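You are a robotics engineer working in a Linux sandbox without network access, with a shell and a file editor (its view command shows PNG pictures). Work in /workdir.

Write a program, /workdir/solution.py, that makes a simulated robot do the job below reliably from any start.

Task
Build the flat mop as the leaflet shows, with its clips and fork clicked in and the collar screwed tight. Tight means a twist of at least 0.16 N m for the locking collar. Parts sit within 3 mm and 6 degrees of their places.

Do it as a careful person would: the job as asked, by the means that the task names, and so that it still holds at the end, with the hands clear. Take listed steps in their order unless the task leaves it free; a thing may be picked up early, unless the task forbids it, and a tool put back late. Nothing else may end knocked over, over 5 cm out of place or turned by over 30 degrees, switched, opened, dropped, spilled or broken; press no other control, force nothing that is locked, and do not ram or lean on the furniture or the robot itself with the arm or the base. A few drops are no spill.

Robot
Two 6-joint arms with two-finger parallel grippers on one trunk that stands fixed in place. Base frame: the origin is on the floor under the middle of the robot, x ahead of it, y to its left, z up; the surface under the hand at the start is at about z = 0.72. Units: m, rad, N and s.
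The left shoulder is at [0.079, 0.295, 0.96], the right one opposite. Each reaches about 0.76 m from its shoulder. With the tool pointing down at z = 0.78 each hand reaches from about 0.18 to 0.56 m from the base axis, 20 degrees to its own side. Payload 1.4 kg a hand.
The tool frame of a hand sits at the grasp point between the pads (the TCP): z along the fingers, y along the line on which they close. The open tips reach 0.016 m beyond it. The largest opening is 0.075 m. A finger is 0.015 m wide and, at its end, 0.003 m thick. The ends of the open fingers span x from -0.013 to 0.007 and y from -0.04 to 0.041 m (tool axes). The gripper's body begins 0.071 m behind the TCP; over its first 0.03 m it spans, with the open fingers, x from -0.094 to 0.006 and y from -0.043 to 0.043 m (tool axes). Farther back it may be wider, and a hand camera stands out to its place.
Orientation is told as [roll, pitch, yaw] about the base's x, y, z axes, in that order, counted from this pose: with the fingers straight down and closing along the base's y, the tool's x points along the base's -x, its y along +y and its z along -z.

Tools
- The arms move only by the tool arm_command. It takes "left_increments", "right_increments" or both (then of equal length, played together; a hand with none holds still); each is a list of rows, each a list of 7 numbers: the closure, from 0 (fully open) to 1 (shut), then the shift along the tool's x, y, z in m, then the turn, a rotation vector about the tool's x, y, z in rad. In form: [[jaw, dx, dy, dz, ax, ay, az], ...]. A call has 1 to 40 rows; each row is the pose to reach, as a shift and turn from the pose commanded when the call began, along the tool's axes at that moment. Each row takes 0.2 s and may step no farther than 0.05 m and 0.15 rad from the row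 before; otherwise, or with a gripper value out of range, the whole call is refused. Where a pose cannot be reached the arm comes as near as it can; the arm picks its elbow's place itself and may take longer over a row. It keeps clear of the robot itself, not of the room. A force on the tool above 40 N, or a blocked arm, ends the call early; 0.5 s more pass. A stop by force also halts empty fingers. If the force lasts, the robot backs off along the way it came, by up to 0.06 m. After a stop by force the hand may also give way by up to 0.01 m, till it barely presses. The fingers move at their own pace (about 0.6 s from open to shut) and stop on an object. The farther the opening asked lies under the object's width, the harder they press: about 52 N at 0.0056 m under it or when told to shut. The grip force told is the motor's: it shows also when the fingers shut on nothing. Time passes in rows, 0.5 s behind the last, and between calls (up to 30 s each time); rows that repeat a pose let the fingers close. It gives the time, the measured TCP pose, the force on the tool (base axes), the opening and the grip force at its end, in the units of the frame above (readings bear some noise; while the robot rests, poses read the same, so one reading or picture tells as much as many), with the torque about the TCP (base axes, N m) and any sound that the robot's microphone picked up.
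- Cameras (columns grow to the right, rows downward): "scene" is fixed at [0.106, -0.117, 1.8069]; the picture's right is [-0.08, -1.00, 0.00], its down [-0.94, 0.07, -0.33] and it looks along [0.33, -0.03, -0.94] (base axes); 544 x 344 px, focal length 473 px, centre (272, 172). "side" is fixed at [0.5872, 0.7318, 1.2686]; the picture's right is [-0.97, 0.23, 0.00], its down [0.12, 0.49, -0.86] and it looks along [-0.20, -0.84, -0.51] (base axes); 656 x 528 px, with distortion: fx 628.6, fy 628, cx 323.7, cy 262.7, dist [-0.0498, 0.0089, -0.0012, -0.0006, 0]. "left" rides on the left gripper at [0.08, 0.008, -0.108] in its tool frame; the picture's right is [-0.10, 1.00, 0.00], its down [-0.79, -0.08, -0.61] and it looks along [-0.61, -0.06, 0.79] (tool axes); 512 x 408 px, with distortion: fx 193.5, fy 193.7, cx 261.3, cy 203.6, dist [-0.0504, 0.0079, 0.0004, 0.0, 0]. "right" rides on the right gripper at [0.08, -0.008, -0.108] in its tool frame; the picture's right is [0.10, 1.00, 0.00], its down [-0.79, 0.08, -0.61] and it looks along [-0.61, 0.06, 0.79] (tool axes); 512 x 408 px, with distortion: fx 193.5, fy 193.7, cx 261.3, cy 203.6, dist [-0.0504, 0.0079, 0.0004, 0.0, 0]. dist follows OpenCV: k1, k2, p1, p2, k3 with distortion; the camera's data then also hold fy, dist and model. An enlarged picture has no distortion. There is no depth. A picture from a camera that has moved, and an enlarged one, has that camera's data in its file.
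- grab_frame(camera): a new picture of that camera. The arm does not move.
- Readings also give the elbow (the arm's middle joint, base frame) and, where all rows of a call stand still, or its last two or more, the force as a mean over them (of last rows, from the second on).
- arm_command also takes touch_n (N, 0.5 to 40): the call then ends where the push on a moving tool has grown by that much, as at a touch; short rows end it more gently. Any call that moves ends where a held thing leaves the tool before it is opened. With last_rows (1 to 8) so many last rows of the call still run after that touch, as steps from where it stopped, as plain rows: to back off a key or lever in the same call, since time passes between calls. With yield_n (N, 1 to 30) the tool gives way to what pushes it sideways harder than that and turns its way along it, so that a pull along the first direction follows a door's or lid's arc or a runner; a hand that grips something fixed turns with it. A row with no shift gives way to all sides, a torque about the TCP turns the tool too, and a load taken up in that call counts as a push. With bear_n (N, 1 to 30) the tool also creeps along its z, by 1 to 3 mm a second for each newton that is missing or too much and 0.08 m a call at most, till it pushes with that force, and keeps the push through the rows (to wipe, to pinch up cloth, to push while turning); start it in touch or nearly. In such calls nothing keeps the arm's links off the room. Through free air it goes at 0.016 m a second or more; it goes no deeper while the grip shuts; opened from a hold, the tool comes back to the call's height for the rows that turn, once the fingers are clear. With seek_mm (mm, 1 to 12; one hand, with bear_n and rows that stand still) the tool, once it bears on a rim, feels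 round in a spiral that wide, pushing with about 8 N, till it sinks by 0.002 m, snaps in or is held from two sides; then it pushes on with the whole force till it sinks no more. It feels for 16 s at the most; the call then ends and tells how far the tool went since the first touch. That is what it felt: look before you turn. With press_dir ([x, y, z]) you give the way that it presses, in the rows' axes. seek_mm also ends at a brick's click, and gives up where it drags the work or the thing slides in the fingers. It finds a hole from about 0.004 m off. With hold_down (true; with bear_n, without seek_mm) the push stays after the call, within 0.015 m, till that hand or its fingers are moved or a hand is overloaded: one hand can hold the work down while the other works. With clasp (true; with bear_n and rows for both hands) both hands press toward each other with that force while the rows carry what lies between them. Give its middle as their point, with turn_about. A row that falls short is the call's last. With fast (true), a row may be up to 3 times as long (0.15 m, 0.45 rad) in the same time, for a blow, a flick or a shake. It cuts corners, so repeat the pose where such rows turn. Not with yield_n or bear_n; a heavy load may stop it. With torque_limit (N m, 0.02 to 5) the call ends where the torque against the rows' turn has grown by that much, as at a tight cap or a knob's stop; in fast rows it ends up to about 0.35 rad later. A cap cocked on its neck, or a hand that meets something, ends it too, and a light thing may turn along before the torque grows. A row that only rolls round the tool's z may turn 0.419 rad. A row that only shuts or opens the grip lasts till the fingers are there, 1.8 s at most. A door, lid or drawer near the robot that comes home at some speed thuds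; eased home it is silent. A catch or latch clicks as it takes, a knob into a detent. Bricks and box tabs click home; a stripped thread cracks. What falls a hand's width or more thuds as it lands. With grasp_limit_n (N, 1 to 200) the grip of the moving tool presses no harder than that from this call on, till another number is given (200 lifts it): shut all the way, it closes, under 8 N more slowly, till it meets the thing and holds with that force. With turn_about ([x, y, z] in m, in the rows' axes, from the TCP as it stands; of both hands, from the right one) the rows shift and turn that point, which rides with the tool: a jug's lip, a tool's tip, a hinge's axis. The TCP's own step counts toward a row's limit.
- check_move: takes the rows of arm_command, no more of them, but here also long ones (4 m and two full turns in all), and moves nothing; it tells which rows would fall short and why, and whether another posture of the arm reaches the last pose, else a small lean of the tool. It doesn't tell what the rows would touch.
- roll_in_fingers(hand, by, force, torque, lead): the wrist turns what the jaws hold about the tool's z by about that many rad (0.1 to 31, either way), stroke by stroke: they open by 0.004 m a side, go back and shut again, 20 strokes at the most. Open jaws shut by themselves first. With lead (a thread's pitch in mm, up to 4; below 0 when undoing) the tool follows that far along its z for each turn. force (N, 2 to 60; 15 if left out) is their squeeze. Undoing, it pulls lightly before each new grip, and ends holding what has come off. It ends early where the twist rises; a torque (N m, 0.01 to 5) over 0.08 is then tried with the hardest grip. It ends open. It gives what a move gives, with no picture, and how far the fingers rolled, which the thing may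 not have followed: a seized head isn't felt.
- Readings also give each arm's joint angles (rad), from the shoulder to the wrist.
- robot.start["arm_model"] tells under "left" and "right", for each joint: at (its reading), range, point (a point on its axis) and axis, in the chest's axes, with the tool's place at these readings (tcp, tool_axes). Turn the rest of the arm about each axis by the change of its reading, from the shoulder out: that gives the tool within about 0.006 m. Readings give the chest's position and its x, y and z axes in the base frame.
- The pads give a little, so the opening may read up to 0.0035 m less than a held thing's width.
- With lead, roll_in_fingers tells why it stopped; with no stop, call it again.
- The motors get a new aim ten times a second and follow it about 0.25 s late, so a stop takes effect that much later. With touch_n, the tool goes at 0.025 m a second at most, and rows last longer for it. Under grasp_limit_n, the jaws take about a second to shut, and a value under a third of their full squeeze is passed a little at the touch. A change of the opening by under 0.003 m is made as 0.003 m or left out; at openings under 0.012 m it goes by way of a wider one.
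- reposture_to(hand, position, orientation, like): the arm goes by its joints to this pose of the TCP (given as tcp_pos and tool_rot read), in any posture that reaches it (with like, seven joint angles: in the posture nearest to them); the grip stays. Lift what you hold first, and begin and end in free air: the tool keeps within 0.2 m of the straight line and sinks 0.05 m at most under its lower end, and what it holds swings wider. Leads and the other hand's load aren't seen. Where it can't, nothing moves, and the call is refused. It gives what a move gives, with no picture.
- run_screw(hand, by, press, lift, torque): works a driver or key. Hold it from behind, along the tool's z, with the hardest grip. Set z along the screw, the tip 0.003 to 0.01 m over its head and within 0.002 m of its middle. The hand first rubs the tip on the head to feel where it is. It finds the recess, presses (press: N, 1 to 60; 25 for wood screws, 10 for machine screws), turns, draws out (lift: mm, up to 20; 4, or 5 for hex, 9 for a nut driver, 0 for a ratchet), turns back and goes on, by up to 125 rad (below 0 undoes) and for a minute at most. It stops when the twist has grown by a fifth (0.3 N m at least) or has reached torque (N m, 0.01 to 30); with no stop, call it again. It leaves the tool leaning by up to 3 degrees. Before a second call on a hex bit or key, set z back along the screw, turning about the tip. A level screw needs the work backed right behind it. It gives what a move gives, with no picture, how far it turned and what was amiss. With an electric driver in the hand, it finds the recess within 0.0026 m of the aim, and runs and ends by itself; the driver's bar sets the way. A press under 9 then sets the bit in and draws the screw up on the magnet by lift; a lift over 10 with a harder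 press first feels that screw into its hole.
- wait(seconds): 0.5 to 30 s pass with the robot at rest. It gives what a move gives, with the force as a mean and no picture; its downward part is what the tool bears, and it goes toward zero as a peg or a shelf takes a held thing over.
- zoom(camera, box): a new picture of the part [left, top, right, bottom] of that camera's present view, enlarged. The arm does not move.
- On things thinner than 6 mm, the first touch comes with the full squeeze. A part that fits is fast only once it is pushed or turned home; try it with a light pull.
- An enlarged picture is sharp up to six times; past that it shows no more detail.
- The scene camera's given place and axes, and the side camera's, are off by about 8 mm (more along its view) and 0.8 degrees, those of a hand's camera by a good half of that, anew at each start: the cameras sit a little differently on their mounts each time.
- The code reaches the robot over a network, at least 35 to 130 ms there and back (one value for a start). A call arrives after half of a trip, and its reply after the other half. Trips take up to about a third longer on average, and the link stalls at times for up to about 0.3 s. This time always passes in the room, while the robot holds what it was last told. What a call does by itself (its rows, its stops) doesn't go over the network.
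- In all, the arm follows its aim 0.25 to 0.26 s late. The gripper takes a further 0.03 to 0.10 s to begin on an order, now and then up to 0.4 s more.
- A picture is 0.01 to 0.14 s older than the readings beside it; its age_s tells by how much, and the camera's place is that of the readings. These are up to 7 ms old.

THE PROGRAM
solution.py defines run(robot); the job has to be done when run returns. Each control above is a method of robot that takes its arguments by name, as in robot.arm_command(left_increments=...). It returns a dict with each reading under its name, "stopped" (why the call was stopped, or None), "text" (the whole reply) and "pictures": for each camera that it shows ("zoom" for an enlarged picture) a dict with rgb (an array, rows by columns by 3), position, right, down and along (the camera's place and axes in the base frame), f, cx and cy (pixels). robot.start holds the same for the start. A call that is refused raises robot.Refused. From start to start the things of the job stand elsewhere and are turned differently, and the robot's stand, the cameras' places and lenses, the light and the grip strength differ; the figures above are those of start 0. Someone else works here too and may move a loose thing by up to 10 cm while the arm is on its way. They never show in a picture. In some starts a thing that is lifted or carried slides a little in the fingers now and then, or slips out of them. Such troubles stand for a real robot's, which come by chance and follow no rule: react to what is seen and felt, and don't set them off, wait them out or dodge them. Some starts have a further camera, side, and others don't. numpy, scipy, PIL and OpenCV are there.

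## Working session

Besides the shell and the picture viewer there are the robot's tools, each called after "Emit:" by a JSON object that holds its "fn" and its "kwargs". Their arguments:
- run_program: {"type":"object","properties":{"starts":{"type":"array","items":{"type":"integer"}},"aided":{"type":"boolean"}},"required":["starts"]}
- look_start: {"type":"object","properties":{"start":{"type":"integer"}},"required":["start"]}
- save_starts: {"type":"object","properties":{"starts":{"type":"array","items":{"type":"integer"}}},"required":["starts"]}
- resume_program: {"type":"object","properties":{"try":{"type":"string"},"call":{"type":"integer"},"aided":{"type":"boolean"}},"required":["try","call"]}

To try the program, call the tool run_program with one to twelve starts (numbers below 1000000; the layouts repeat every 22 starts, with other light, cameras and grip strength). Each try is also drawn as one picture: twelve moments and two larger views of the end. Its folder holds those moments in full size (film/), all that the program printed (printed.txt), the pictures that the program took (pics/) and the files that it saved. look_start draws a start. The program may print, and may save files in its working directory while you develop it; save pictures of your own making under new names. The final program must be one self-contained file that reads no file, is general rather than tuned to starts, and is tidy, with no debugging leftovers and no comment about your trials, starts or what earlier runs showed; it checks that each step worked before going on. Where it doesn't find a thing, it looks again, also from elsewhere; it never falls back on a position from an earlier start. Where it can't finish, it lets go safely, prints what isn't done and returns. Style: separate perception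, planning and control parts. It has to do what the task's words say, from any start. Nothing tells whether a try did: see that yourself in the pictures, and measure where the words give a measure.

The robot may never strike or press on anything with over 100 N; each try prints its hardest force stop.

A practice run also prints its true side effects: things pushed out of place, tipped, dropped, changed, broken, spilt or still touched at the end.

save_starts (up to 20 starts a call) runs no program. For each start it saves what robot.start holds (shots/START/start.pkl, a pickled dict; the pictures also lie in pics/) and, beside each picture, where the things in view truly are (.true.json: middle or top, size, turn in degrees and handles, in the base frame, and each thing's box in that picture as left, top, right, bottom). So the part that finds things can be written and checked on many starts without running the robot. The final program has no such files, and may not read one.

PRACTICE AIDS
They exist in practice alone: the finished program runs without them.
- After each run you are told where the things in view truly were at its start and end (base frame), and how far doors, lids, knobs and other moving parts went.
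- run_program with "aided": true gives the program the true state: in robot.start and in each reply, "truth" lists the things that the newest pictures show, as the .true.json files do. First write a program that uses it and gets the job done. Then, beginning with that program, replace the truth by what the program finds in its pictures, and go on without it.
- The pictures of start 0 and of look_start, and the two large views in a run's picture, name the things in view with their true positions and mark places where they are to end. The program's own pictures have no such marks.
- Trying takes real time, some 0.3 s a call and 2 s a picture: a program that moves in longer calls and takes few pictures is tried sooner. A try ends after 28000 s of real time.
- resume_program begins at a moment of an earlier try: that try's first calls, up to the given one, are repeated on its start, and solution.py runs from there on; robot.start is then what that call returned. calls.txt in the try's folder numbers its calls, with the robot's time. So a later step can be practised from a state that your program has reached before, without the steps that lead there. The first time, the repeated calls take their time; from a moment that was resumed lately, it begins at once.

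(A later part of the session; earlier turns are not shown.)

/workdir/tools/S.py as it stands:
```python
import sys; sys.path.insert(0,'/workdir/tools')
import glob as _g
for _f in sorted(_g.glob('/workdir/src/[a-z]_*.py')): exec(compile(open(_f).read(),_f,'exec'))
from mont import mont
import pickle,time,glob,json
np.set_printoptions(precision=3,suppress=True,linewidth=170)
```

```bash
cd /workdir && cat src/d_perception.py
```

```text
# =============================================================================
# Perception: fitting shapes to pictures
# =============================================================================

CLEAR_COLOURS = (TEAL, YELLOW, RED, WOOD)
OUTLINE_DOUBT = 0.07 * MM


def sample(image, uv):
    """The image's values at pixel places (..., 2)."""
    flat = uv.reshape(-1, 2).astype(np.float32)
    grid = np.resize(flat, (-(-max(len(flat), 1) // 1024), 1024, 2))
    values = cv2.remap(image, grid, None, cv2.INTER_LINEAR, borderMode=cv2.BORDER_REPLICATE)
    return values.reshape((-1,) + image.shape[2:])[:len(flat)].reshape(uv.shape[:-1] + image.shape[2:])


def thinned(count, most):
    return np.unique(np.linspace(0, count - 1, min(count, most)).astype(int))


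def chroma(rgb):
    """Logarithms of red and of blue against green."""
    logs = np.log(rgb + 2.0)
    return logs[..., 0] - logs[..., 1], logs[..., 2] - logs[..., 1]


class View:
    """An undistorted picture with its camera's pose, the table's chroma in it and the solids that block it."""

    def __init__(self, rgb, camera, f, centre, table_chroma, blockers=()):
        self.image = cv2.GaussianBlur(rgb.astype(np.float32), (0, 0), 0.8)
        self.camera, self.f, self.centre = camera, f, np.asarray(centre, float)
        self.table_chroma, self.blockers = table_chroma, list(blockers)

    @property
    def eye(self):
        return self.camera[:3, 3]

    def project(self, points):
        local = (points - self.eye) @ self.camera[:3, :3]
        return self.centre + self.f * local[..., :2] / np.maximum(local[..., 2:], 1e-3)

    def shows(self, uv, border=3):
        return ((uv > border) & (uv < np.array(self.image.shape[1::-1]) - 1 - border)).all(axis=-1)

    def scale(self, point):
        """Pixels for each metre at that point."""
        return self.f / max((point - self.eye) @ self.camera[:3, 2], 0.02)

    @cached_property
    def tints(self):
        """Red and blue against the table's, and the brightness against the picture's, as logarithms."""
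        smooth = cv2.GaussianBlur(self.image, (0, 0), 0.9)
        red, blue = chroma(smooth)
        light = np.log(smooth.mean(axis=2) + 2)
        return red - self.table_chroma[0], blue - self.table_chroma[1], light - np.percentile(light[::8, ::8], 70)

    @cached_property
    def likeness(self):
        """For each colour, how much each pixel looks like it, from 0 to 1."""
        red, blue, light = self.tints
        teal, scarlet = ramp(-red, 0.25, 0.5), ramp(red, 0.42, 0.65) * ramp(blue, -0.45, -0.25)
        yellow = ramp(-blue - red, 0.3, 0.55) * (1 - scarlet) * ramp(-blue, 0.2, 0.45)
        plain = (1 - teal) * (1 - ramp(red, 0.15, 0.35))
        maps = {TEAL: teal, YELLOW: yellow, RED: scarlet,
                DARK: plain * ramp(blue - red, 0.05, 0.2) * ramp(-light, 0.25, 0.6),
                GREY: plain * ramp(blue - red, 0.0, 0.13) * ramp(light, -1.1, -0.6),
                WOOD: ramp(red - blue, 0.22, 0.4) * ramp(red, 0.08, 0.17) * (1 - scarlet) * (1 - yellow),
                METAL: plain * ramp(blue - red, -0.2, -0.05), CLOTH: plain}
        return [maps[colour].astype(np.float32) for colour in COLOURS]

    def like(self, colours, uv):
        """The likeness at pixel places (n, ..., 2) to each one's own colour (n)."""
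        result = np.zeros(uv.shape[:-1], np.float32)
        for colour in np.unique(colours):
            result[colours == colour] = sample(self.likeness[colour], uv[colours == colour])
        return result

    @cached_property
    def edge_field(self):
        """Thin edges as vectors of their doubled angle, longer where they are clearer."""
        dx, dy = (cv2.Sobel(self.image, cv2.CV_32F, *order, scale=1 / 4) for order in ((1, 0), (0, 1)))
        doubled = np.dstack([(dx * dx - dy * dy).sum(axis=2), 2 * (dx * dy).sum(axis=2)])
        power = np.linalg.norm(doubled, axis=2) + 1e-6
        strength = np.sqrt(power) / (self.image.mean(axis=2) + 25)
        ridge = strength > 0.85 * cv2.dilate(strength, np.ones((3, 3)))
        return doubled * (ridge * ramp(strength, 0.04, 0.16) / power)[..., None]


@dataclass
class Edges:
    """The edge samples of a shape that one view shows, in the shape's frame and in the picture."""
    points: np.ndarray
    uv: np.ndarray
    across: np.ndarray
    colour: np.ndarray
    outline: np.ndarray
    weight: np.ndarray
    outside: np.ndarray


def visible_edges(shape, T, view, blockers=(), most=400):
    eye = apply(inv(T), view.eye)
    ray = unit(eye - shape.edges[:, :3])
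    a, b = (shape.edges[:, 6:9] * ray).sum(axis=1), (shape.edges[:, 9:12] * ray).sum(axis=1)
    flat = (shape.edges[:, 6:9] * shape.edges[:, 9:12]).sum(axis=1)
    contour, opening = a * b < 0, flat > 0.9999
    crease = (np.minimum(a, b) > 0.17) & (opening | (flat < 0.85))
    keep = np.flatnonzero((contour | crease) & (np.abs((shape.edges[:, 3:6] * ray).sum(axis=1)) < 0.96))
    keep = keep[view.shows(view.project(apply(T, shape.edges[keep, :3])))]
    keep = keep[thinned(len(keep), most)]
    core, tangent, left, right, rest = np.split(shape.edges[keep], [3, 6, 9, 12], axis=1)
    a, b, contour, opening, flat = a[keep, None], b[keep, None], contour[keep], opening[keep], flat[keep, None]
    normal = unit(np.where(contour[:, None], left * np.abs(b) + right * np.abs(a), left + right))
    points, colour = core + rest[:, :1] * normal, rest[:, 1].astype(int)
    sharp = core + rest[:, :1] * (left + right) / (1 + np.maximum(flat, 0))
    world = apply(T, points)
    seen = ~hidden(shape.solids, eye, sharp + 0.1 * MM * normal, -0.03 * MM)
    seen &= ~hidden([*view.blockers, *blockers], view.eye, world + unit(view.eye - world) * 2.5 * MM, 1 * MM)
    seen &= (colour != DARK) | ~hidden(view.blockers, view.eye, 3 * world - 2 * view.eye, 1 * MM)
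    outside = points + 2 * MM * normal
    outline = contour.copy()
    for solid, its_colour in zip(shape.solids, shape.colours):
        outline &= (colour != its_colour) | ~solid.crossed(eye, 3 * (points + 1 * MM * normal) - 2 * eye)
    uv = view.project(world)
    along = unit(view.project(apply(T, points + 0.1 * MM * tangent)) - uv)
    across = np.c_[-along[:, 1], along[:, 0]]
    across *= np.where(((view.project(apply(T, outside)) - uv) * across).sum(axis=1) < 0, -1, 1)[:, None]
    weight = np.where(outline | opening, 1.0, 0.35)
    return Edges(*(column[seen] for column in (points, uv, across, colour, outline, weight, outside)))


def visible_skin(shape, T, view, blockers=(), most=120):
    """Points of the skin that the view shows, in the shape's frame, and their colours."""
    eye = apply(inv(T), view.eye)
    facing = (unit(eye - shape.skin[:, :3]) * shape.skin[:, 3:6]).sum(axis=1)
    skin = shape.skin[facing > 0.15 + 0.7 * (np.arange(len(facing)) * 0.618 % 1)]
    skin = skin[view.shows(view.project(apply(T, skin[:, :3])))]
    skin = skin[thinned(len(skin), most)]
    seen = ~hidden(shape.solids, eye, skin[:, :3] + 0.2 * MM * skin[:, 3:6])
    seen &= ~hidden([*view.blockers, *blockers], view.eye, apply(T, skin[:, :3]), 0.5 * MM)
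    return skin[seen, :3], skin[seen, 6].astype(int)


def trace(view, edges, reach):
    """For each sample, the likeliest picture edge within reach pixels across it: its place and clearness."""
    reach = int(np.clip(np.ceil(reach), 2, 40))
    steps = np.arange(-reach - 3, reach + 4)
    lines = edges.uv[:, None] + steps[:, None] * edges.across[:, None]
    along = np.c_[edges.across[:, 1], -edges.across[:, 0]][:, None]
    profile = sum(sample(view.image, lines + side * along) for side in (-2.6, -1.3, 0, 1.3, 2.6)) / 5
    slope = np.linalg.norm(profile[:, 2:] - profile[:, :-2], axis=2)[:, 1:-1]
    before, here, after = slope[:, :-2], slope[:, 1:-1], slope[:, 2:]
    contrast = here / (profile[:, 3:-3].mean(axis=2) + 25)
    like = view.like(edges.colour, lines)
    inner, outer = like[:, :-6], like[:, 6:]
    doubt = np.where(np.isin(edges.colour, CLEAR_COLOURS), 0.08, 0.45)[:, None]
    fitting = doubt + (1 - doubt) * inner * np.where(edges.outline[:, None], 1 - 0.9 * outer, outer)
    merit = ((here >= before) & (here > after)) * contrast / (contrast + 0.15) * fitting
    best = (merit * np.exp(-(steps[3:-3] / reach) ** 2)).argmax(axis=1)
    before, here, after, contrast, fitting, merit = (
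        column[np.arange(len(best)), best] for column in (before, here, after, contrast, fitting, merit))
    curvature = np.minimum(before - 2 * here + after, -1e-6)
    offset = steps[3:-3][best] + np.clip((before - after) / (2 * curvature), -0.5, 0.5)
    clearness = (merit > 0) * ramp(contrast, 0.03, 0.11) * ramp(fitting, 0, 0.45)
    return edges.uv + offset[:, None] * edges.across, clearness


def belief(shifts, turns, axes=np.eye(3)):
    """The information on a pose that is known within these spreads along and about the given axes."""
    both = np.kron(np.eye(2), axes)
    return both @ np.diag(1 / np.r_[np.broadcast_to(shifts, 3), np.broadcast_to(turns, 3)] ** 2) @ both.T


@dataclass
class Fit:
    """A shape's pose from pictures; the pictures' own information on it and how well they bear it out."""
    pose: np.ndarray
    information: np.ndarray
    support: float
    colour: float
    count: int

    @property
    def score(self):
        return self.support * (0.4 + 0.6 * self.colour) * min(1.0, self.count / 25)


NO_FIT = Fit(np.eye(4), np.zeros((6, 6)), 0.0, 0.0, 0)


def best_fit(fits, default=NO_FIT):
    return max(fits, key=lambda fit: fit.score, default=default)


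def fit_edges(shape, T, views, prior, reach=3 * MM, blockers=(), expected=None):
    """Moves the shape from T onto the views' edges; the prior holds it near the expected pose."""
    expected = T if expected is None else expected
    middle = shape.corners.mean(axis=0)
    reaches = [reach, reach]
    while reaches[-1] > 0.9 * MM:
        reaches.append(reaches[-1] * 0.6)
    for reach in reaches + reaches[-1:]:
        found = []
        for view in views:
            edges = visible_edges(shape, T, view, blockers)
            if len(edges.points):
                scale = view.scale(apply(T, middle))
                found.append((view, edges, scale, *trace(view, edges, reach * scale)))
        for _ in range(3):
            information, pull, agreed, total, count = np.zeros((6, 6)), np.zeros(6), 0.0, 1e-9, 0
            for view, edges, scale, targets, clearness in found:
                world = apply(T, edges.points)
                local = (world - view.eye) @ view.camera[:3, :3]
                miss = ((targets - view.project(world)) * edges.across).sum(axis=1)
                slope = np.c_[edges.across, -(edges.across * local[:, :2]).sum(axis=1) / local[:, 2]]
                slope = slope * view.f / local[:, 2:] @ view.camera[:3, :3].T
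                jacobian = np.c_[slope, np.cross(world - T[:3, 3], slope)]
                swelling = edges.outline * scale
                spread = np.hypot(0.35, 0.25 * reach * scale)
                weight = edges.weight * clearness / (1 + (miss / (2 * spread)) ** 2) ** 2 / (3 * spread**2)
                coupling = jacobian.T @ (weight * swelling)
                firmness = weight @ swelling**2 + 1 / OUTLINE_DOUBT**2
                information += jacobian.T @ (jacobian * weight[:, None]) - np.outer(coupling, coupling) / firmness
                pull += jacobian.T @ (weight * miss) - coupling * (weight @ (swelling * miss)) / firmness
                agreed += edges.weight @ (clearness * (np.abs(miss) < np.hypot(0.9, 0.5 * MM * scale)))
                total, count = total + edges.weight.sum(), count + len(miss)
            T = nudge(T, np.linalg.solve(information + prior, pull + prior @ gap(T, expected)))
    likes = [np.zeros(1)]
    for view in views:
        points, colours = visible_skin(shape, T, view, blockers)
        likes.append(view.like(colours, view.project(apply(T, points))))
    return Fit(T, information, agreed / total, float(np.concatenate(likes).mean()), count)


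def match(shape, poses, offsets, view, grain, blockers=(), keep=3):
    """The few poses, each shifted by one of the offsets, that look most like the view, for a grid of that grain."""
    blur = max(0.55 * grain * view.scale(apply(poses[0], shape.corners.mean(axis=0))), 0.7)
    edge_field = cv2.GaussianBlur(view.edge_field, (0, 0), blur) * max(1.0, 1.3 * blur)
    ranked = []
    for T in poses:
        edges = visible_edges(shape, T, view, blockers, most=140)
        skin, colours = visible_skin(shape, T, view, blockers, most=50)
        if len(edges.points) < 12 or not len(skin) or not edges.outline.any():
            continue
        doubled = np.c_[edges.across[:, 0] ** 2 - edges.across[:, 1] ** 2, 2 * edges.across.prod(axis=1)]
        fringe = (edges.points + (edges.outside - edges.points) * grain / (2 * MM))[edges.outline][::2]
        on_edges, inside, outside = (view.project(apply(T, points)[:, None] + offsets)
                                     for points in (edges.points, skin, fringe))
        lines = np.minimum((sample(edge_field, on_edges) * doubled[:, None]).sum(axis=2), 1)
        merit = (edges.weight @ (lines * view.shows(on_edges, 0)) / edges.weight.sum()
                 + (view.like(colours, inside) * view.shows(inside, 0)).mean(axis=0)
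                 - 0.7 * view.like(edges.colour[edges.outline][::2], outside).mean(axis=0))
        ranked += [(merit[k], shift(offsets[k]) @ T) for k in np.argsort(-merit)[:6]]
    best = []
    for _, T in sorted(ranked, key=lambda item: -item[0]):
        steps = [gap(T, other) for other in best]
        if all(np.linalg.norm(step[:3]) > 2.5 * grain or np.linalg.norm(step[3:]) > 0.4 for step in steps):
            best.append(T)
            if len(best) == keep:
                break
    return best


def disc(radius, grain, u=X, v=Y):
    """Offsets on a grid in the plane of u and v."""
    steps = np.arange(-int(radius / grain), int(radius / grain) + 1) * grain
    a, b = (column.ravel() for column in np.meshgrid(steps, steps))
    return (np.outer(a, u) + np.outer(b, v))[np.hypot(a, b) <= radius]


def find_leaning(kind, T, view, radius, blockers):
    """The best fit of a part that may be propped up on something, within the radius of a pose."""
    step, middle = min(8 * MM / kind.radius, 15 * DEG), apply(T, kind.middle)
    poses = [turn(tip, middle) @ T for tip in (0 * Z, *ring(step, 0, 6), *ring(2 * step, 0, 12))]
    offsets = np.vstack([disc(radius, 2.5 * MM) + z * Z for z in mm(-9, 0, 9)])
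    prior = belief((0.02, 0.02, 6 * MM), (step / 2, step / 2, 0.3))
    starts = [T] + match(kind.shape, poses, offsets, view, 2.5 * MM, blockers, keep=4)
    return best_fit(fit_edges(kind.shape, start, [view], prior, 4 * MM, blockers) for start in starts)


def rest_poses(kind, place, rests=None):
    """Ways in which a part may lie with its middle, or the tube with its knob, over a place, turned in small steps."""
    poses, (step, off) = [], (4 * DEG, -0.095) if kind is TUBE else (12 * DEG, 0)
    for rest in kind.rests[:rests]:
        period = kind.period if abs(rest[2, 2]) > 0.99 else 2 * np.pi
        poses += [shift((*place[:2], 0)) @ turn(Z * a) @ rest @ shift(off * Z)
                  for a in np.arange(0, max(period, 0.01), step)]
    return poses


def find_near(kind, poses, view, radius, doubt=1.0, blockers=()):
    """The best fit of a part on the table within the radius of these poses; doubt widens the camera's errors."""
    grain = max(kind.radius / 12, 2 * MM)
    prior = belief((0.02, 0.02, 1.5 * MM * doubt), (0.4 * DEG * doubt, 0.4 * DEG * doubt, 0.3))
    starts = match(kind.shape, poses, disc(radius, grain), view, grain, blockers)
    fits = [fit_edges(kind.shape, T, [view], prior, 1.6 * grain, blockers) for T in starts]
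    return best_fit(fits, replace(NO_FIT, pose=poses[0]))
```

```bash
cd /workdir && grep -n "class Convex\|class Solid" -A48 src/a_geometry.py | head -90; grep -n "def pin_shape" -A14 src/c_models.py; grep -n "^STEPS" -B2 -A16 src/c_models.py; grep -n "^class Space" -A62 src/f_planning.py
```

```text
120:class Solid:
121-    """A convex body, kept as its corners and its bounding planes."""
122-
123-    def __init__(self, corners, planes=None):
124-        self.corners = np.asarray(corners, float)
125-        if planes is None:
126-            planes = ConvexHull(self.corners).equations
127-            planes = planes[np.unique(np.round(planes, 6), axis=0, return_index=True)[1]]
128-        self.planes = planes
129-        self.low, self.high = self.corners.min(axis=0), self.corners.max(axis=0)
130-
131-    def moved(self, T):
132-        return Solid(apply(T, self.corners), self.planes @ inv(T))
133-
134-    def grown(self, margin):
135-        solid = Solid(self.corners, self.planes - (0, 0, 0, margin))
136-        solid.low, solid.high = self.low - margin, self.high + margin
137-        return solid
138-
139-    def crossed(self, eye, points, margin=0.0):
140-        """Whether the line of sight from eye to each point runs through the body."""
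141-        height = self.planes[:, :3] @ eye + self.planes[:, 3] - margin
142-        slope = (points - eye) @ self.planes[:, :3].T
143-        slope[np.abs(slope) < 1e-12] = 1e-12
144-        at = -height / slope
145-        enter = np.where(slope < 0, at, 0).max(axis=1)
146-        leave = np.where(slope > 0, at, 1).min(axis=1)
147-        return np.maximum(enter, 0) < np.minimum(leave, 1)
148-
149-    def distance(self, points):
150-        """A lower bound of each point's distance from the body; below zero inside."""
151-        return (points @ self.planes[:, :3].T + self.planes[:, 3]).max(axis=-1)
152-
153-    def edges(self):
154-        """Both ends of every edge and the normals of the two faces that meet in it."""
155-        hull = ConvexHull(self.corners)
156-        normals = hull.equations[:, :3]
157-        face, corner = np.nonzero(hull.neighbors > np.arange(len(normals))[:, None])
158-        other = hull.neighbors[face, corner]
159-        bent = (normals[face] * normals[other]).sum(axis=1) < 0.9999
160-        ends = [self.corners[hull.simplices[face, (corner + k) % 3]][bent] for k in (1, 2)]
161-        return ends[0], ends[1], normals[face][bent], normals[other][bent]
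162-
163-    def skin(self, spacing):
164-        """Points spread over the surface about that far apart, with their normals."""
165-        hull = ConvexHull(self.corners)
166-        a, b, c = self.corners[hull.simplices].transpose(1, 0, 2)
167-        area = np.cumsum(np.linalg.norm(np.cross(b - a, c - a), axis=1)) / 2
168-        k = np.arange(int(area[-1] / spacing**2) + 1) + 0.5
131:def pin_shape():
132-    shaft = mm_drum((2.45, 0), (2.45, 43.6), (0.8, 46), frame=pose(ALONG_X), count=16)
133-    return body(RED, [mm_box((-23.8, 0), (-7.9, 7.9), (-7.9, 7.9))], 1.5 * MM, 2 * MM) + body(RED, [shaft], 0, 2 * MM)
134-
135-
136-def tube_shape():
137-    return (body(METAL, [mm_drum((11, 0), (11, 190))], 0.3 * MM, 4 * MM)
138-            + body(DARK, [mm_drum((8, 190), (8, 210), (6.2, 212))], 0.3 * MM))
139-
140-
141-def knob_shape():
142-    """The end of the knob on the tube, which is all that shows of it through the collar."""
143-    shape = body(DARK, [mm_drum((8, -22), (8, -2), (6.2, 0))], 0.1 * MM, 1.5 * MM)
144-    return replace(shape, edges=shape.edges[shape.edges[:, 2] > -3 * MM], skin=shape.skin[shape.skin[:, 2] > -3 * MM])
145-
300-PIN_SEATS = [turn(Z * a) @ FORK_SEAT @ shift((-FORK_HALF, 0, HINGE_HEIGHT)) for a in (0, np.pi)]
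301-CLIP_SEATS = [shift(hole - CLIP_STEM * Z) for hole in CLIP_HOLES]
302:STEPS = [*[Step(CLIP, CLIP_SEATS, -Z, CLIP_STEM, 2 * MM, thumbs((0, 0, 19), -Z, [0]))] * 4,
303-         Step(FORK, [FORK_SEAT], -Z, RECESS_DEPTH, 1.5 * MM, thumbs((0, 0, 43.8), -Z, [90], 31)),
304-         Step(SOCKET, [SOCKET_SEAT], -Z, FORK_HEIGHT - FORK_BASE, 3.3 * MM,
305-              [Grasp(grasp.tool, grasp.width + FINGER_GAP) for grasp in SOCKET.grasps]),
306-         Step(PIN, PIN_SEATS, X, PIN_LENGTH, 2.8 * MM, thumbs((-23.8, 0, -3), X, range(0, 360, 15))),
307-         Step(TUBE, [TUBE_SEAT], -Z, SOCKET_BORE, 8 * MM),
308-         Step(COLLAR, [COLLAR_SEAT], -Z, TUBE_SEAT[2, 3] + TUBE_LENGTH - COLLAR_SEAT[2, 3], 25 * MM)]
309-STEP_OF = {step.kind: step for step in STEPS}
310-LEVELLING = Step(PIN, PIN_SEATS, -Z, 0, 0, thumbs((-17, 0, 7.9), -Z, np.r_[45:136:9, 225:316:9], 0, X))
24:class Space:
25-    """The room that one arm has among solids and beside the other arm."""
26-
27-    def __init__(self, hand, calibration, solids, other_joints):
28-        self.hand, self.calibration, self.solids = hand, calibration, FURNITURE + list(solids)
29-        self.other = balls(links(other_hand(hand), other_joints), LINK_BALLS + HAND_BALLS)
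30-
31-    def strain(self, poses):
32-        """For tool poses (..., 4, 4): 0 with room in all joints, more near a limit, infinite out of reach."""
33-        q, spare = self.calibration.posture(self.hand, poses)
34-        room = np.delete(np.minimum(q - JOINT_LOW, JOINT_HIGH - q), 2, axis=-1).min(axis=-1)
35-        stretch = ramp(spare, 0.05, SPARE_REACH) ** 2 + 10 * ramp(spare, 0.026, SPARE_REACH) ** 2
36-        strain = ramp(room, 0.3, JOINT_ROOM) ** 2 + stretch
37-        return np.where((room > JOINT_ROOM) & (spare > SPARE_REACH), strain, np.inf)
38-
39-    def clearance(self, q, width, load=None, enough=0.03):
40-        """For joint angles (m, 6): how far arm, hand and load (points in the tool frame) stay from everything."""
41-        frames = links(self.hand, np.atleast_2d(q))
42-        local = hand_cloud(width) if load is None else np.vstack([hand_cloud(width), load])
43-        centres, radii = balls(frames, LINK_BALLS[2:])
44-        tools = frames[:, 6]
45-        points = np.concatenate([centres, local @ tools[:, :3, :3].transpose(0, 2, 1) + tools[:, None, :3, 3]], 1)
46-        radii = np.r_[radii, np.full(len(BODY_CLOUD), BODY_MARGIN), np.zeros(len(local) - len(BODY_CLOUD))]
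47-        low, high = (points - radii[:, None]).min(axis=1) - enough, (points + radii[:, None]).max(axis=1) + enough
48-        least = np.full(len(points), enough)
49-        for solid in self.solids:
50-            near = ((solid.low < high) & (solid.high > low)).all(axis=1)
51-            if near.any():
52-                least[near] = np.minimum(least[near], (solid.distance(points[near]) - radii).min(axis=1))
53-        outer = np.r_[:len(LINK_BALLS) - 2, len(LINK_BALLS) - 2:len(radii):7]
54-        apart = cdist(points[:, outer].reshape(-1, 3), self.other[0]).reshape(len(points), len(outer), -1)
55-        return np.minimum(least, (apart - radii[outer, None] - self.other[1]).min(axis=(1, 2)) - 0.015)
56-
57-    def clearance_at(self, poses, width, load=None):
58-        """The clearance at tool poses (..., 4, 4)."""
59-        q = inverse(self.hand, poses)[0]
60-        return self.clearance(q.reshape(-1, 6), width, load).reshape(q.shape[:-1])
61-
62-    def admits(self, tool, width):
63-        """Whether the hand can be at a pose, if only just."""
64-        return self.calibration.posture(self.hand, tool)[1] > 0 and self.clearance_at(tool, width) > -3 * MM
65-
66-    def route(self, start, goal, width, load, margin):
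67-        """Joint angles to pass through from start to goal, or None: the shortest free way in a lazy roadmap."""
68-        ends = np.array([start, goal])
69-        tools = forward(self.hand, ends)
70-        allowed = np.minimum(self.clearance(ends, width, load), margin) - 2 * MM
71-        nodes = [start, goal]
72-        for T in tools:
73-            inward = unit((ARM_BASE[self.hand] - T[:3, 3]) * (1, 1, 0))
74-            for step in (0.04 * Z, 0.09 * Z, 0.16 * Z + 0.04 * inward, 0.1 * Z + 0.1 * inward, -0.07 * T[:3, 2],
75-                         -0.14 * T[:3, 2]):
76-                q, spare = inverse(self.hand, shift(step) @ T)
77-                nodes += [q] if spare > 0 else []
78-        chance = np.random.default_rng(0)
79-        nodes += list(start + (goal - start) * chance.random((60, 1))
80-                      + chance.normal((0, -0.35, 0, 0, 0, 0), (0.35, 0.3, 0.3, 0.3, 0.2, 0.3), (60, 6)))
81-        nodes = np.clip(nodes, JOINT_LOW + 0.05, JOINT_HIGH - 0.05)
82-        nodes[:, 2] = np.maximum(nodes[:, 2], FOREARM_BEND + 0.35)
83-        nodes[:2] = ends
84-
85-        def free(q):
86-            places = forward(self.hand, q)[:, None, :3, 3]
```

```bash
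cd /workdir && cat tools/x_debug.py; cat tools/py; sed -n 1,60p tools/D.py; grep -n "def hidden" -A14 src/*.py; grep -n "def obstacles" -B2 -A16 src/*.py; ls runs/066_start95/*.pkl; grep CHECKPOINT runs/066_start95/log.txt
```

```text
import pickle, time, os, sys, traceback, json
np.set_printoptions(precision=2, suppress=True, linewidth=200)
_LOG = open('log.txt', 'w'); _N = [0]; _W = [None]; _TRUTH = {}; _FITS = []
def note(*a):
    print('[%d %.0fs]' % (_N[0], time.process_time()), *[('%.3f' % x if isinstance(x, float) else x) for x in a], file=_LOG, flush=True)
_call = Link.call
def _logged(self, name, **kw):
    _N[0] += 1
    r = _call(self, name, **kw)
    for t in r.get('truth', []):
        if 'size' in t: _TRUTH.setdefault(t['name'], []).append((_N[0], t))
    if name != 'zoom':
        h = 'left' if 'left_increments' in kw else 'right'
        opts = {k: v for k, v in kw.items() if 'increments' not in k}
        txt = r['text']; lines = [l for l in txt.split('\n') if 'out of reach' in l or not l.startswith(('left', 'right', 'time', 'chest', 'head', 'stops so'))]
        rows = kw.get(h + '_increments', [])
        if opts or r['stopped'] or len(rows) == 1 or lines:
            note('  cmd', h, len(rows), {k: (np.round(v, 2) if isinstance(v, list) else v) for k, v in opts.items()}, 'F', np.array(r[h + '_wrist_force']), 'T', np.array(r[h + '_torque']), 'w %.1f' % (r[h + '_gripper_width'] * 1000), '|', ' / '.join(lines)[:400])
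    return r
Link.call = _logged
KN={'mop plate':PLATE,'cloth clip':CLIP,'swivel fork':FORK,'handle socket':SOCKET,'pivot pin':PIN,'handle tube':TUBE,'locking collar':COLLAR,'handle stand':STAND}
def _truth(kind, middle):
    name = [n for n, k in KN.items() if k is kind]
    ts = _TRUTH.get(name[0], []) if name else []
    if not ts: return ''
    ts = [t for n, t in ts if n >= ts[-1][0] - (8 if kind is CLIP else 0)]
    t = min(ts[::-1], key=lambda t: np.linalg.norm(t['centre'] - middle))
    return 'err %s true %s yaw %s tilt %s' % (((middle - t['centre']) * 1000).round(1), t['centre'], t['yaw'], t['tilt'])
def _save(view, shape, T, txt, blockers=()):
    im = ((np.clip(view.image, 0, 255) / 255) ** 0.65 * 255).astype(np.uint8)
    e = visible_edges(shape, T, view, blockers)
    for p, w in zip(e.uv, e.weight): cv2.circle(im, (int(round(p[0])), int(round(p[1]))), 1, (0, 255, 0) if w == 1 else (255, 0, 255), -1)
    cv2.putText(im, txt, (4, 22), 0, 0.7, (255, 255, 0), 2)
    cv2.imwrite('fit_%03d_%s.jpg' % (_N[0], txt.split()[0]), im[..., ::-1])
def _plain(x):
    if isinstance(x, View): return dict(_view=cv2.imencode('.png', x.rgb)[1], camera=x.camera, f=x.f, centre=x.centre, chroma=x.table_chroma, blockers=_plain(x.blockers))
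    if isinstance(x, Solid): return dict(_solid=x.corners.astype(np.float32), planes=x.planes.astype(np.float32))
    if isinstance(x, (list, tuple)): return [_plain(y) for y in x]
    return x
_vinit = View.__init__
def _vkeep(self, rgb, *a, **k): _vinit(self, rgb, *a, **k); self.rgb = rgb
View.__init__ = _vkeep
def _record(tag, **k):
    os.makedirs('rec', exist_ok=True); pickle.dump({n: _plain(v) for n, v in k.items()}, open('rec/%03d_%s.pkl' % (_N[0], tag), 'wb'))
_fit = fit_edges
def fit_edges(shape, T, views, *a, **k):
    f = _fit(shape, T, views, *a, **k); _FITS.append((f, shape, views)); del _FITS[:-40]; return f
def _wrap(name, last=False):
    inner = globals()[name]
    def outer(*a, **k):
        del _FITS[:]
        res = None
        try:
            res = inner(*a, **k); return res
        finally:
            if _FITS:
                f, shape, views = _FITS[-1] if last else max(_FITS, key=lambda x: x[0].score)
                if name == 'sight_load':
                    _record('load', view=a[0], tool=a[1], kind=a[2].kind.name, pose=a[2].pose, gripped=a[2].gripped, width=a[2].width, blockers=a[3], result=res and res.pose, truth=_truth(a[2].kind, apply(a[1] @ a[2].pose, a[2].kind.middle)))
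                    if res is not None: f = min((x[0] for x in _FITS), key=lambda f: np.abs(inv(a[1]) @ f.pose @ shift(-PADS) @ a[2].gripped - res.pose).max())
                if name == 'sight_thing':
                    _record('thing', view=views[0], kind=a[3].kind.name, pose=a[3].pose, result=f.pose, blockers=a[1].blockers(a[3]), truth=_truth(a[3].kind, apply(f.pose, a[3].kind.middle)))
                    if res is not None: f = min((x[0] for x in _FITS), key=lambda f: np.abs(f.pose - res[0]).max())
                txt = '%s %.2f %.2f n%d' % (name.split('_')[1], f.support, f.colour, f.count)
                _save(views[-1], shape, f.pose, txt)
                extra = ''
                if name == 'sight_thing': extra = a[3].kind.name + ' ' + _truth(a[3].kind, apply(f.pose, a[3].kind.middle)) + ' yaw %.1f' % np.degrees(heading(f.pose[:3, 0]))
                if name == 'sight_tube': extra = gap(a[1], f.pose)[3:] / DEG; _record('tube', view=a[0], foot=a[1], blockers=a[2])
                if name == 'fit_plate': extra = _truth(PLATE, apply(f.pose, PLATE.middle)) + ' yaw %.1f' % np.degrees(heading(f.pose[:3, 0]))
                if name == 'sight_load': extra = gap(a[1] @ shift(PADS), f.pose); extra = str(np.r_[extra[:3] @ a[1][:3, :3] * 1000, extra[3:] @ a[1][:3, :3] / DEG]) + ' ' + _truth(a[2].kind, apply(f.pose @ shift(-PADS) @ a[2].gripped, a[2].kind.middle))
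                note(' ', txt, extra)
    globals()[name] = outer
_wrap('sight_thing'); _wrap('sight_tube'); _wrap('fit_plate'); _wrap('sight_load'); _wrap('find_plate'); _wrap('fit_fingertips')
_first = Transfer.solve
def _first_logged(self, *a, **k):
    chain = _first(self, *a, **k); v = chain[0]
    note('plan', ','.join(u.hand[0] + '%d' % (np.degrees(np.arccos(-u.tool[2, 2].clip(-1, 1))) * np.sign(-u.tool[2, 0])) for u in chain), 'at', v.tool[:3, 3], 'crooked' * (v.station.cost > 0), 'spare %.0f' % (1000 * self.spaces[0].calibration.posture(v.hand, v.tool)[1]))
    return chain
Transfer.solve = _first_logged
Arm.push = property(lambda self: -self.read("wrist_force"))
_survey = Worker.survey
def _survey_logged(self, *a, **k):
    try: return _survey(self, *a, **k)
    finally:
        for t in self.world.loose + [self.world.stand, self.world.leaflet]:
            if t: note('  found', t.kind.name, t.score, t.middle, _truth(t.kind, t.middle))
        note('  wall', self.world.wall)
Worker.survey = _survey_logged
_KINDS = [PLATE, LEAFLET, STAND, CLIP, FORK, SOCKET, PIN, TUBE, COLLAR]
def checkpoint(w, tag):
    wd = w.world; th = lambda t: t and (_KINDS.index(t.kind), t.pose, t.score, t.out)
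    seats = [s for st in STEPS for s in st.seats]
    d = dict(n=_N[0], state=wd.calibration.state, spread=wd.calibration.spread, built=[(_KINDS.index(k), [i for i, s in enumerate(seats) if s is T][0]) for k, T in wd.built],
             loose=[th(t) for t in wd.loose], stand=th(wd.stand), leaflet=th(wd.leaflet), bare=wd.bare, wall=wd.wall, mounts=w.cameras.mounts, chromas=w.cameras.chromas,
             lenses={k: dict(v, rgb=np.zeros(v['rgb'].shape, bool)) for k, v in w.cameras.lenses.items()}, closure={h: a.closure for h, a in w.arms.items()}, aim={h: a.aim for h, a in w.arms.items()},
             load=w.load and (w.load.hand, _KINDS.index(w.load.kind), w.load.width, w.load.lay, w.load.pose, w.load.gripped), last=w.last and (STEPS.index(w.last.step), 0, 0, 0, w.link.latched, w.last.secured), latched=w.link.latched)
    import gzip; pickle.dump(d, gzip.open('ck_%03d.pkl' % _N[0], 'wb')); note('CHECKPOINT', tag)
def restore(robot, path):
    import gzip; d = pickle.load(gzip.open(path)); robot.start['pictures'] = d['lenses']; w = globals().get('Builder', Fitter)(robot); wd = w.world; _N[0] = d['n']
    th = lambda t: t and Thing(_KINDS[t[0]], *t[1:], *([0.06 * Z] * (len(t) == 3 and _KINDS[t[0]] is TUBE))); seats = [s for st in STEPS for s in st.seats]
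    wd.calibration.state, wd.calibration.spread = d['state'], d['spread']; wd.built = [(_KINDS[k], seats[i]) for k, i in d['built']]
    wd.loose = [th(t) for t in d['loose']]; wd.stand, wd.leaflet, wd.bare, wd.wall = th(d['stand']), th(d['leaflet']), d['bare'], d['wall']
    w.cameras.mounts, w.cameras.chromas = d['mounts'], d['chromas']
    for h, a in w.arms.items(): a.closure = d['closure'][h]; a.aim = d.get('aim', {}).get(h, a.aim)
    l = d['load']
    if l: w.load = Load(l[0], _KINDS[l[1]], l[2], *([np.eye(4)] * (len(l) == 5)), *l[3:])
    l = d.get('last')
    if l and wd.built: w.last = Fitting(STEPS[l[0]], wd.built[-1][1], l[5])
    w.link.latched = d.get('latched', True)
    w.awake = True
    return w
def guarded(f):
    def run(robot):
        try: f(robot)
        except Exception as e:
            note(traceback.format_exc()[-1500:]); _print('ended:', repr(e)[:150])
        note('END')
    return run

def _seated(view, step, T, fit, others):
    _save(view, step.kind.shape, fit.pose, 'seated %.2f' % fit.score, others); _record('seated', view=view, kind=step.kind.name, T=T, result=fit.pose, blockers=others)
    note("SEATED", step.kind.name, gap(np.eye(4), inv(T) @ fit.pose) * np.r_[[1000] * 3, [1 / DEG] * 3], fit.score, _truth(step.kind, apply(T, step.kind.middle)))
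def _turned(s, at, torque, twist, centre):
    d = {KN.get(t['name']): t for t in s.arm.link.readings.get('truth', [])}
    note('  t %.1f %.3f tw %.3f' % (at, torque, twist), 'F', s.arm.push, 'off', (apply(s.arm.tool, PADS) - centre) * 1000, ' '.join('%s %s' % (k.name[:2], d[k]['yaw']) for k in (COLLAR, SOCKET, FORK, PLATE) if k in d), d[COLLAR]['centre'][2] if COLLAR in d else '')
_print = print
def print(*a, **k):
    if 'file' in k: return _print(*a, **k)
    note('PRINT', *a)
_search = search
def search(kind, views, *a, **k):
    r = _search(kind, views, *a, **k); note('  search', kind.name, np.array([t.score for t in r])); return r
_tiles = Cameras.tiles
def _tiles_logged(self, name, *a):
    v = _tiles(self, name, *a); _record('tiles', views=v, name=name); return v
Cameras.tiles = _tiles_logged
def verdict(w):
    d = {}
    for cam, pts in (('scene', None),):
        r = w.link.robot.zoom(camera=cam, box=w.cameras.frame(cam, pts))
        for t in r.get('truth', []):
            if 'size' in t and t['name'] in KN: d.setdefault(KN[t['name']], []).append(t)
    if PLATE not in d: return
    P = d[PLATE][0]; R = rot(Z * P['yaw'] * DEG)
    note('VERDICT', ' | '.join('%s %s y%d t%d' % (k.name[:2], np.round((np.array(t['centre']) - P['centre']) @ R * 1000).astype(int), wrap((t['yaw'] - P['yaw']) * DEG, np.pi) / DEG * bool(k.period), t['tilt']) for k, ts in d.items() if k not in (PLATE, STAND) for t in ts), 'latched', w.link.latched)

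def until(w, n):
    inner = w.proceed
    def proceed():
        if len(w.world.built) >= n and w.last and w.last.secured: w.park(*HANDS); w.done = True
        else: inner()
    w.proceed = proceed; w.build()
def as_fitted(w, kind, k=0, n=None):
    st = STEP_OF[kind]; seat = st.seats[k]
    if kind is PIN: seat = min(st.seats, key=lambda T: np.linalg.norm((w.world.plate @ T)[:3, 3] - w.arms[w.load.hand].tool[:3, 3]))
    w.load = None; w.world.built.append((kind, seat)); w.last = Fitting(st, seat)
    for a in w.arms.values(): a.aim = a.reading; a.closure = 1 - a.width / WIDEST
    if n: _N[0] = n
#!/bin/bash
OMP_NUM_THREADS=1 OPENBLAS_NUM_THREADS=1 PYTHONPATH=$PYTHONPATH:/workdir/tools exec python "$@"
from S import *
import os
def load(run): return pickle.load(open(run+'/log.pkl','rb'))
RUNS=sorted(glob.glob('/workdir/runs/009_*')+glob.glob('/workdir/runs/010_*'))
G=lambda a,g=0.65:((np.asarray(a)/255.)**g*255).astype(np.uint8)
KN={'mop plate':PLATE,'cloth clip':CLIP,'swivel fork':FORK,'handle socket':SOCKET,'pivot pin':PIN,'handle tube':TUBE,'locking collar':COLLAR,'handle stand':STAND}
BY={k.name:k for k in KN.values()}
def campose(c): return pose(Rotation.from_matrix(np.c_[c['right'],c['down'],c['along']]).as_matrix(),c['position'])
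def tpose(t):
    k=KN[t['name']]; R=rot(Z*t['yaw']*DEG)@(rot(X*np.pi/2) if t['tilt']>45 else np.eye(3)); return pose(R,t['centre']-R@k.middle)
def things(log): return [(KN[t['name']],tpose(t)) for l in log if l['tag']=='things' for t in l['things'] if t['name'] in KN]
def tchroma(log,cam):
    c=[l for l in log if l['tag']=='wide' and l['cam']==cam][0]['pic']; v=View(c['rgb'],campose(c),c['f'],(c['cx']-.5,c['cy']-.5),(0,0))
    uv=v.project(disc(0.2,0.01)+[0.45,-0.1,0.72]); uv=uv[v.shows(uv)]; a,b=chroma(sample(v.image,uv)); return np.median(a),np.median(b)
def mkview(log,l,cam=None):
    c=l['pic']; h=l['cam']; bl=[s.moved(l['read'][h]) for s in finger_solids(l['width'][h])] if h in HANDS else []
    v=View(c['rgb'],campose(c),c['f'],(c['cx']-.5,c['cy']-.5),tchroma(log,h),bl); v.rgb=c['rgb']
    if cam is not None:
        D=cam@inv(v.camera); v.camera=cam; v.blockers=[s.moved(D) for s in v.blockers]
    return v
def overlay(v,shape,T,txt='',blockers=(),im=None,g=0.65):
    im=G(np.clip(v.image,0,255),g).copy() if im is None else im; e=visible_edges(shape,T,v,blockers)
    for p,w in zip(e.uv,e.weight): cv2.circle(im,(int(round(p[0])),int(round(p[1]))),1,(0,255,0) if w==1 else (255,0,255),-1)
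    cv2.putText(im,txt,(4,24),0,0.8,(255,255,0),2); return im
def calibrated(r,log):
    pl=pickle.load(open('/tmp/plates.pkl','rb')); c=Calibration(); P=[T for k,T in things(log) if k is PLATE][0]; c.state[-3:]=P[0,3],P[1,3],heading(P[:3,0]); c.spread[-3:,-3:]=np.diag([4e-4,4e-4,.006])**2
    for i,l in enumerate(log):
        if l['tag']=='plate':
            h=l['cam']; rd=l['read'][h]; c.update(h,rd,Fit(c.tool(h,rd)@inv(rd)@pl[r,i][0],pl[r,i][1],1,1,99))
    return c
def calview(log,l,c):
    h=l['cam']; return mkview(log,l,c.tool(h,l['read'][h])@inv(l['read'][h])@campose(l['pic'])) if h in HANDS else mkview(log,l)
def _rich(x):
    if isinstance(x,dict) and '_view' in x:
        rgb=cv2.imdecode(x['_view'],1); v=View(rgb,x['camera'],x['f'],x['centre'],x['chroma'],_rich(x['blockers'])); v.rgb=rgb; return v
    if isinstance(x,dict) and '_solid' in x: return Solid(x['_solid'].astype(float),x['planes'].astype(float))
    if isinstance(x,list): return [_rich(y) for y in x]
    return x
class Rec:
    def __init__(s,f):
        s.__dict__.update({k:_rich(v) for k,v in pickle.load(open(f,'rb')).items()}); s.file=f
        if isinstance(getattr(s,'kind',0),str): s.kind=BY[s.kind]
def recs(pat,kind=None):
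    out=[]
    for f in sorted(glob.glob('/workdir/runs/'+pat)):
        if kind is None or pickle.load(open(f,'rb')).get('kind')==kind: out.append(Rec(f))
    return out
def big(v,shape,T,scale=2,g=0.55,txt=''):
    im=cv2.resize(G(v.rgb,g),None,fx=scale,fy=scale,interpolation=cv2.INTER_CUBIC); e=visible_edges(shape,T,v)
    for p,w in zip((e.uv+.5)*scale-.5,e.weight): cv2.circle(im,(int(round(p[0])),int(round(p[1]))),1,(0,255,0) if w==1 else (0,0,255),-1)
    uv=v.project(apply(T,shape.corners))*scale; lo=np.maximum(uv.min(0)-25,0).astype(int); hi=(uv.max(0)+25).astype(int)
    im=im[lo[1]:hi[1],lo[0]:hi[0]].copy(); cv2.putText(im,txt,(4,18),0,0.55,(255,255,0),2); return im
def sheet(ims,cols,path='/workdir/view/a.png'):
    h=max(i.shape[0] for i in ims); w=max(i.shape[1] for i in ims); rows=-(-len(ims)//cols); S=np.zeros((h*rows,w*cols,3),np.uint8)
    for k,i in enumerate(ims): S[k//cols*h:k//cols*h+i.shape[0],k%cols*w:k%cols*w+i.shape[1]]=i
    cv2.imwrite(path,S[...,::-1])
_KINDS=[PLATE,LEAFLET,STAND,CLIP,FORK,SOCKET,PIN,TUBE,COLLAR]
def ckworld(path):
    import gzip; d=pickle.load(gzip.open('/workdir/runs/'+path)); c=Calibration(); w=World(c); c.state,c.spread=d['state'],d['spread']
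    th=lambda t:t and Thing(_KINDS[t[0]],t[1],t[2]); seats=[s for st in STEPS for s in st.seats]
src/a_geometry.py:177:def hidden(solids, eye, points, margin=0.0):
src/a_geometry.py-178-    """Whether any of the solids lies between the eye and each point."""
src/a_geometry.py-179-    result = np.zeros(len(points), bool)
src/a_geometry.py-180-    for solid in solids:
src/a_geometry.py-181-        result |= solid.crossed(eye, points, margin)
src/a_geometry.py-182-    return result
src/a_geometry.py-183-
src/a_geometry.py-184-
src/a_geometry.py-185-def box(low, high):
src/a_geometry.py-186-    return Solid(list(itertools.product(*zip(low, high))))
src/a_geometry.py-187-
src/a_geometry.py-188-
src/a_geometry.py-189-def ring(radius, z, count=32):
src/a_geometry.py-190-    a = (np.arange(count) + 0.5) * 2 * np.pi / count
src/a_geometry.py-191-    return np.c_[radius * np.cos(a), radius * np.sin(a), np.full(count, z)]
src/e_vision.py-112-        return [seat for seat in step.seats if not any(seat is taken for _, taken in self.built)]
src/e_vision.py-113-
src/e_vision.py:114:    def obstacles(self, without=None):
src/e_vision.py-115-        solids = [box((-1, -2, 0), (2, self.wall + 0.01, 2)), box((-1, 0.58, 0), (2, 2, 1.05))]
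src/e_vision.py-116-        solids += [solid for thing in self.built_things() for solid in thing.solids]
src/e_vision.py-117-        solids += [thing.hull.grown(5 * MM) for thing in self.loose if thing is not without]
src/e_vision.py-118-        fixed = (self.stand, 2 * MM), (self.leaflet, 15 * MM)
src/e_vision.py-119-        return solids + [thing.hull.grown(margin) for thing, margin in fixed if thing]
src/e_vision.py-120-
src/e_vision.py-121-    def blockers(self, without=None):
src/e_vision.py-122-        return [solid for thing in self.fixtures() + self.loose if thing is not without for solid in thing.solids]
src/e_vision.py-123-
src/e_vision.py-124-
src/e_vision.py-125-@dataclass
src/e_vision.py-126-class Load:
src/e_vision.py-127-    """A part in a hand: where it lay, and its poses in the tool's frame as last seen and as gripped or slid to."""
src/e_vision.py-128-    hand: str
src/e_vision.py-129-    kind: Kind
src/e_vision.py-130-    width: float
runs/066_start95/ck_054.pkl
runs/066_start95/ck_068.pkl
runs/066_start95/ck_093.pkl
runs/066_start95/ck_126.pkl
runs/066_start95/ck_148.pkl
runs/066_start95/ck_160.pkl
runs/066_start95/ck_213.pkl
runs/066_start95/ck_228.pkl
runs/066_start95/ck_255.pkl
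runs/066_start95/ck_267.pkl
runs/066_start95/ck_287.pkl
runs/066_start95/ck_306.pkl
runs/066_start95/ck_325.pkl
runs/066_start95/ck_361.pkl
runs/066_start95/ck_373.pkl
runs/066_start95/ck_389.pkl
runs/066_start95/ck_410.pkl
runs/066_start95/ck_468.pkl
runs/066_start95/ck_481.pkl
runs/066_start95/ck_519.pkl
runs/066_start95/ck_552.pkl
runs/066_start95/ck_585.pkl
runs/066_start95/ck_910.pkl
[54 10s] CHECKPOINT step 0
[68 12s] CHECKPOINT holding
[93 13s] CHECKPOINT step 1
[126 23s] CHECKPOINT holding
[148 24s] CHECKPOINT step 2
[160 25s] CHECKPOINT holding
[213 28s] CHECKPOINT step 3
[228 29s] CHECKPOINT holding
[255 30s] CHECKPOINT step 4
[267 31s] CHECKPOINT holding
[287 33s] CHECKPOINT step 5
[306 35s] CHECKPOINT holding
[325 37s] CHECKPOINT step 6
[361 42s] CHECKPOINT holding
[373 44s] CHECKPOINT trouble
[389 47s] CHECKPOINT step 6
[410 50s] CHECKPOINT holding
[468 58s] CHECKPOINT step 7
[481 60s] CHECKPOINT holding
[519 62s] CHECKPOINT step 8
[552 69s] CHECKPOINT holding
[585 72s] CHECKPOINT screw
[910 84s] CHECKPOINT review
```

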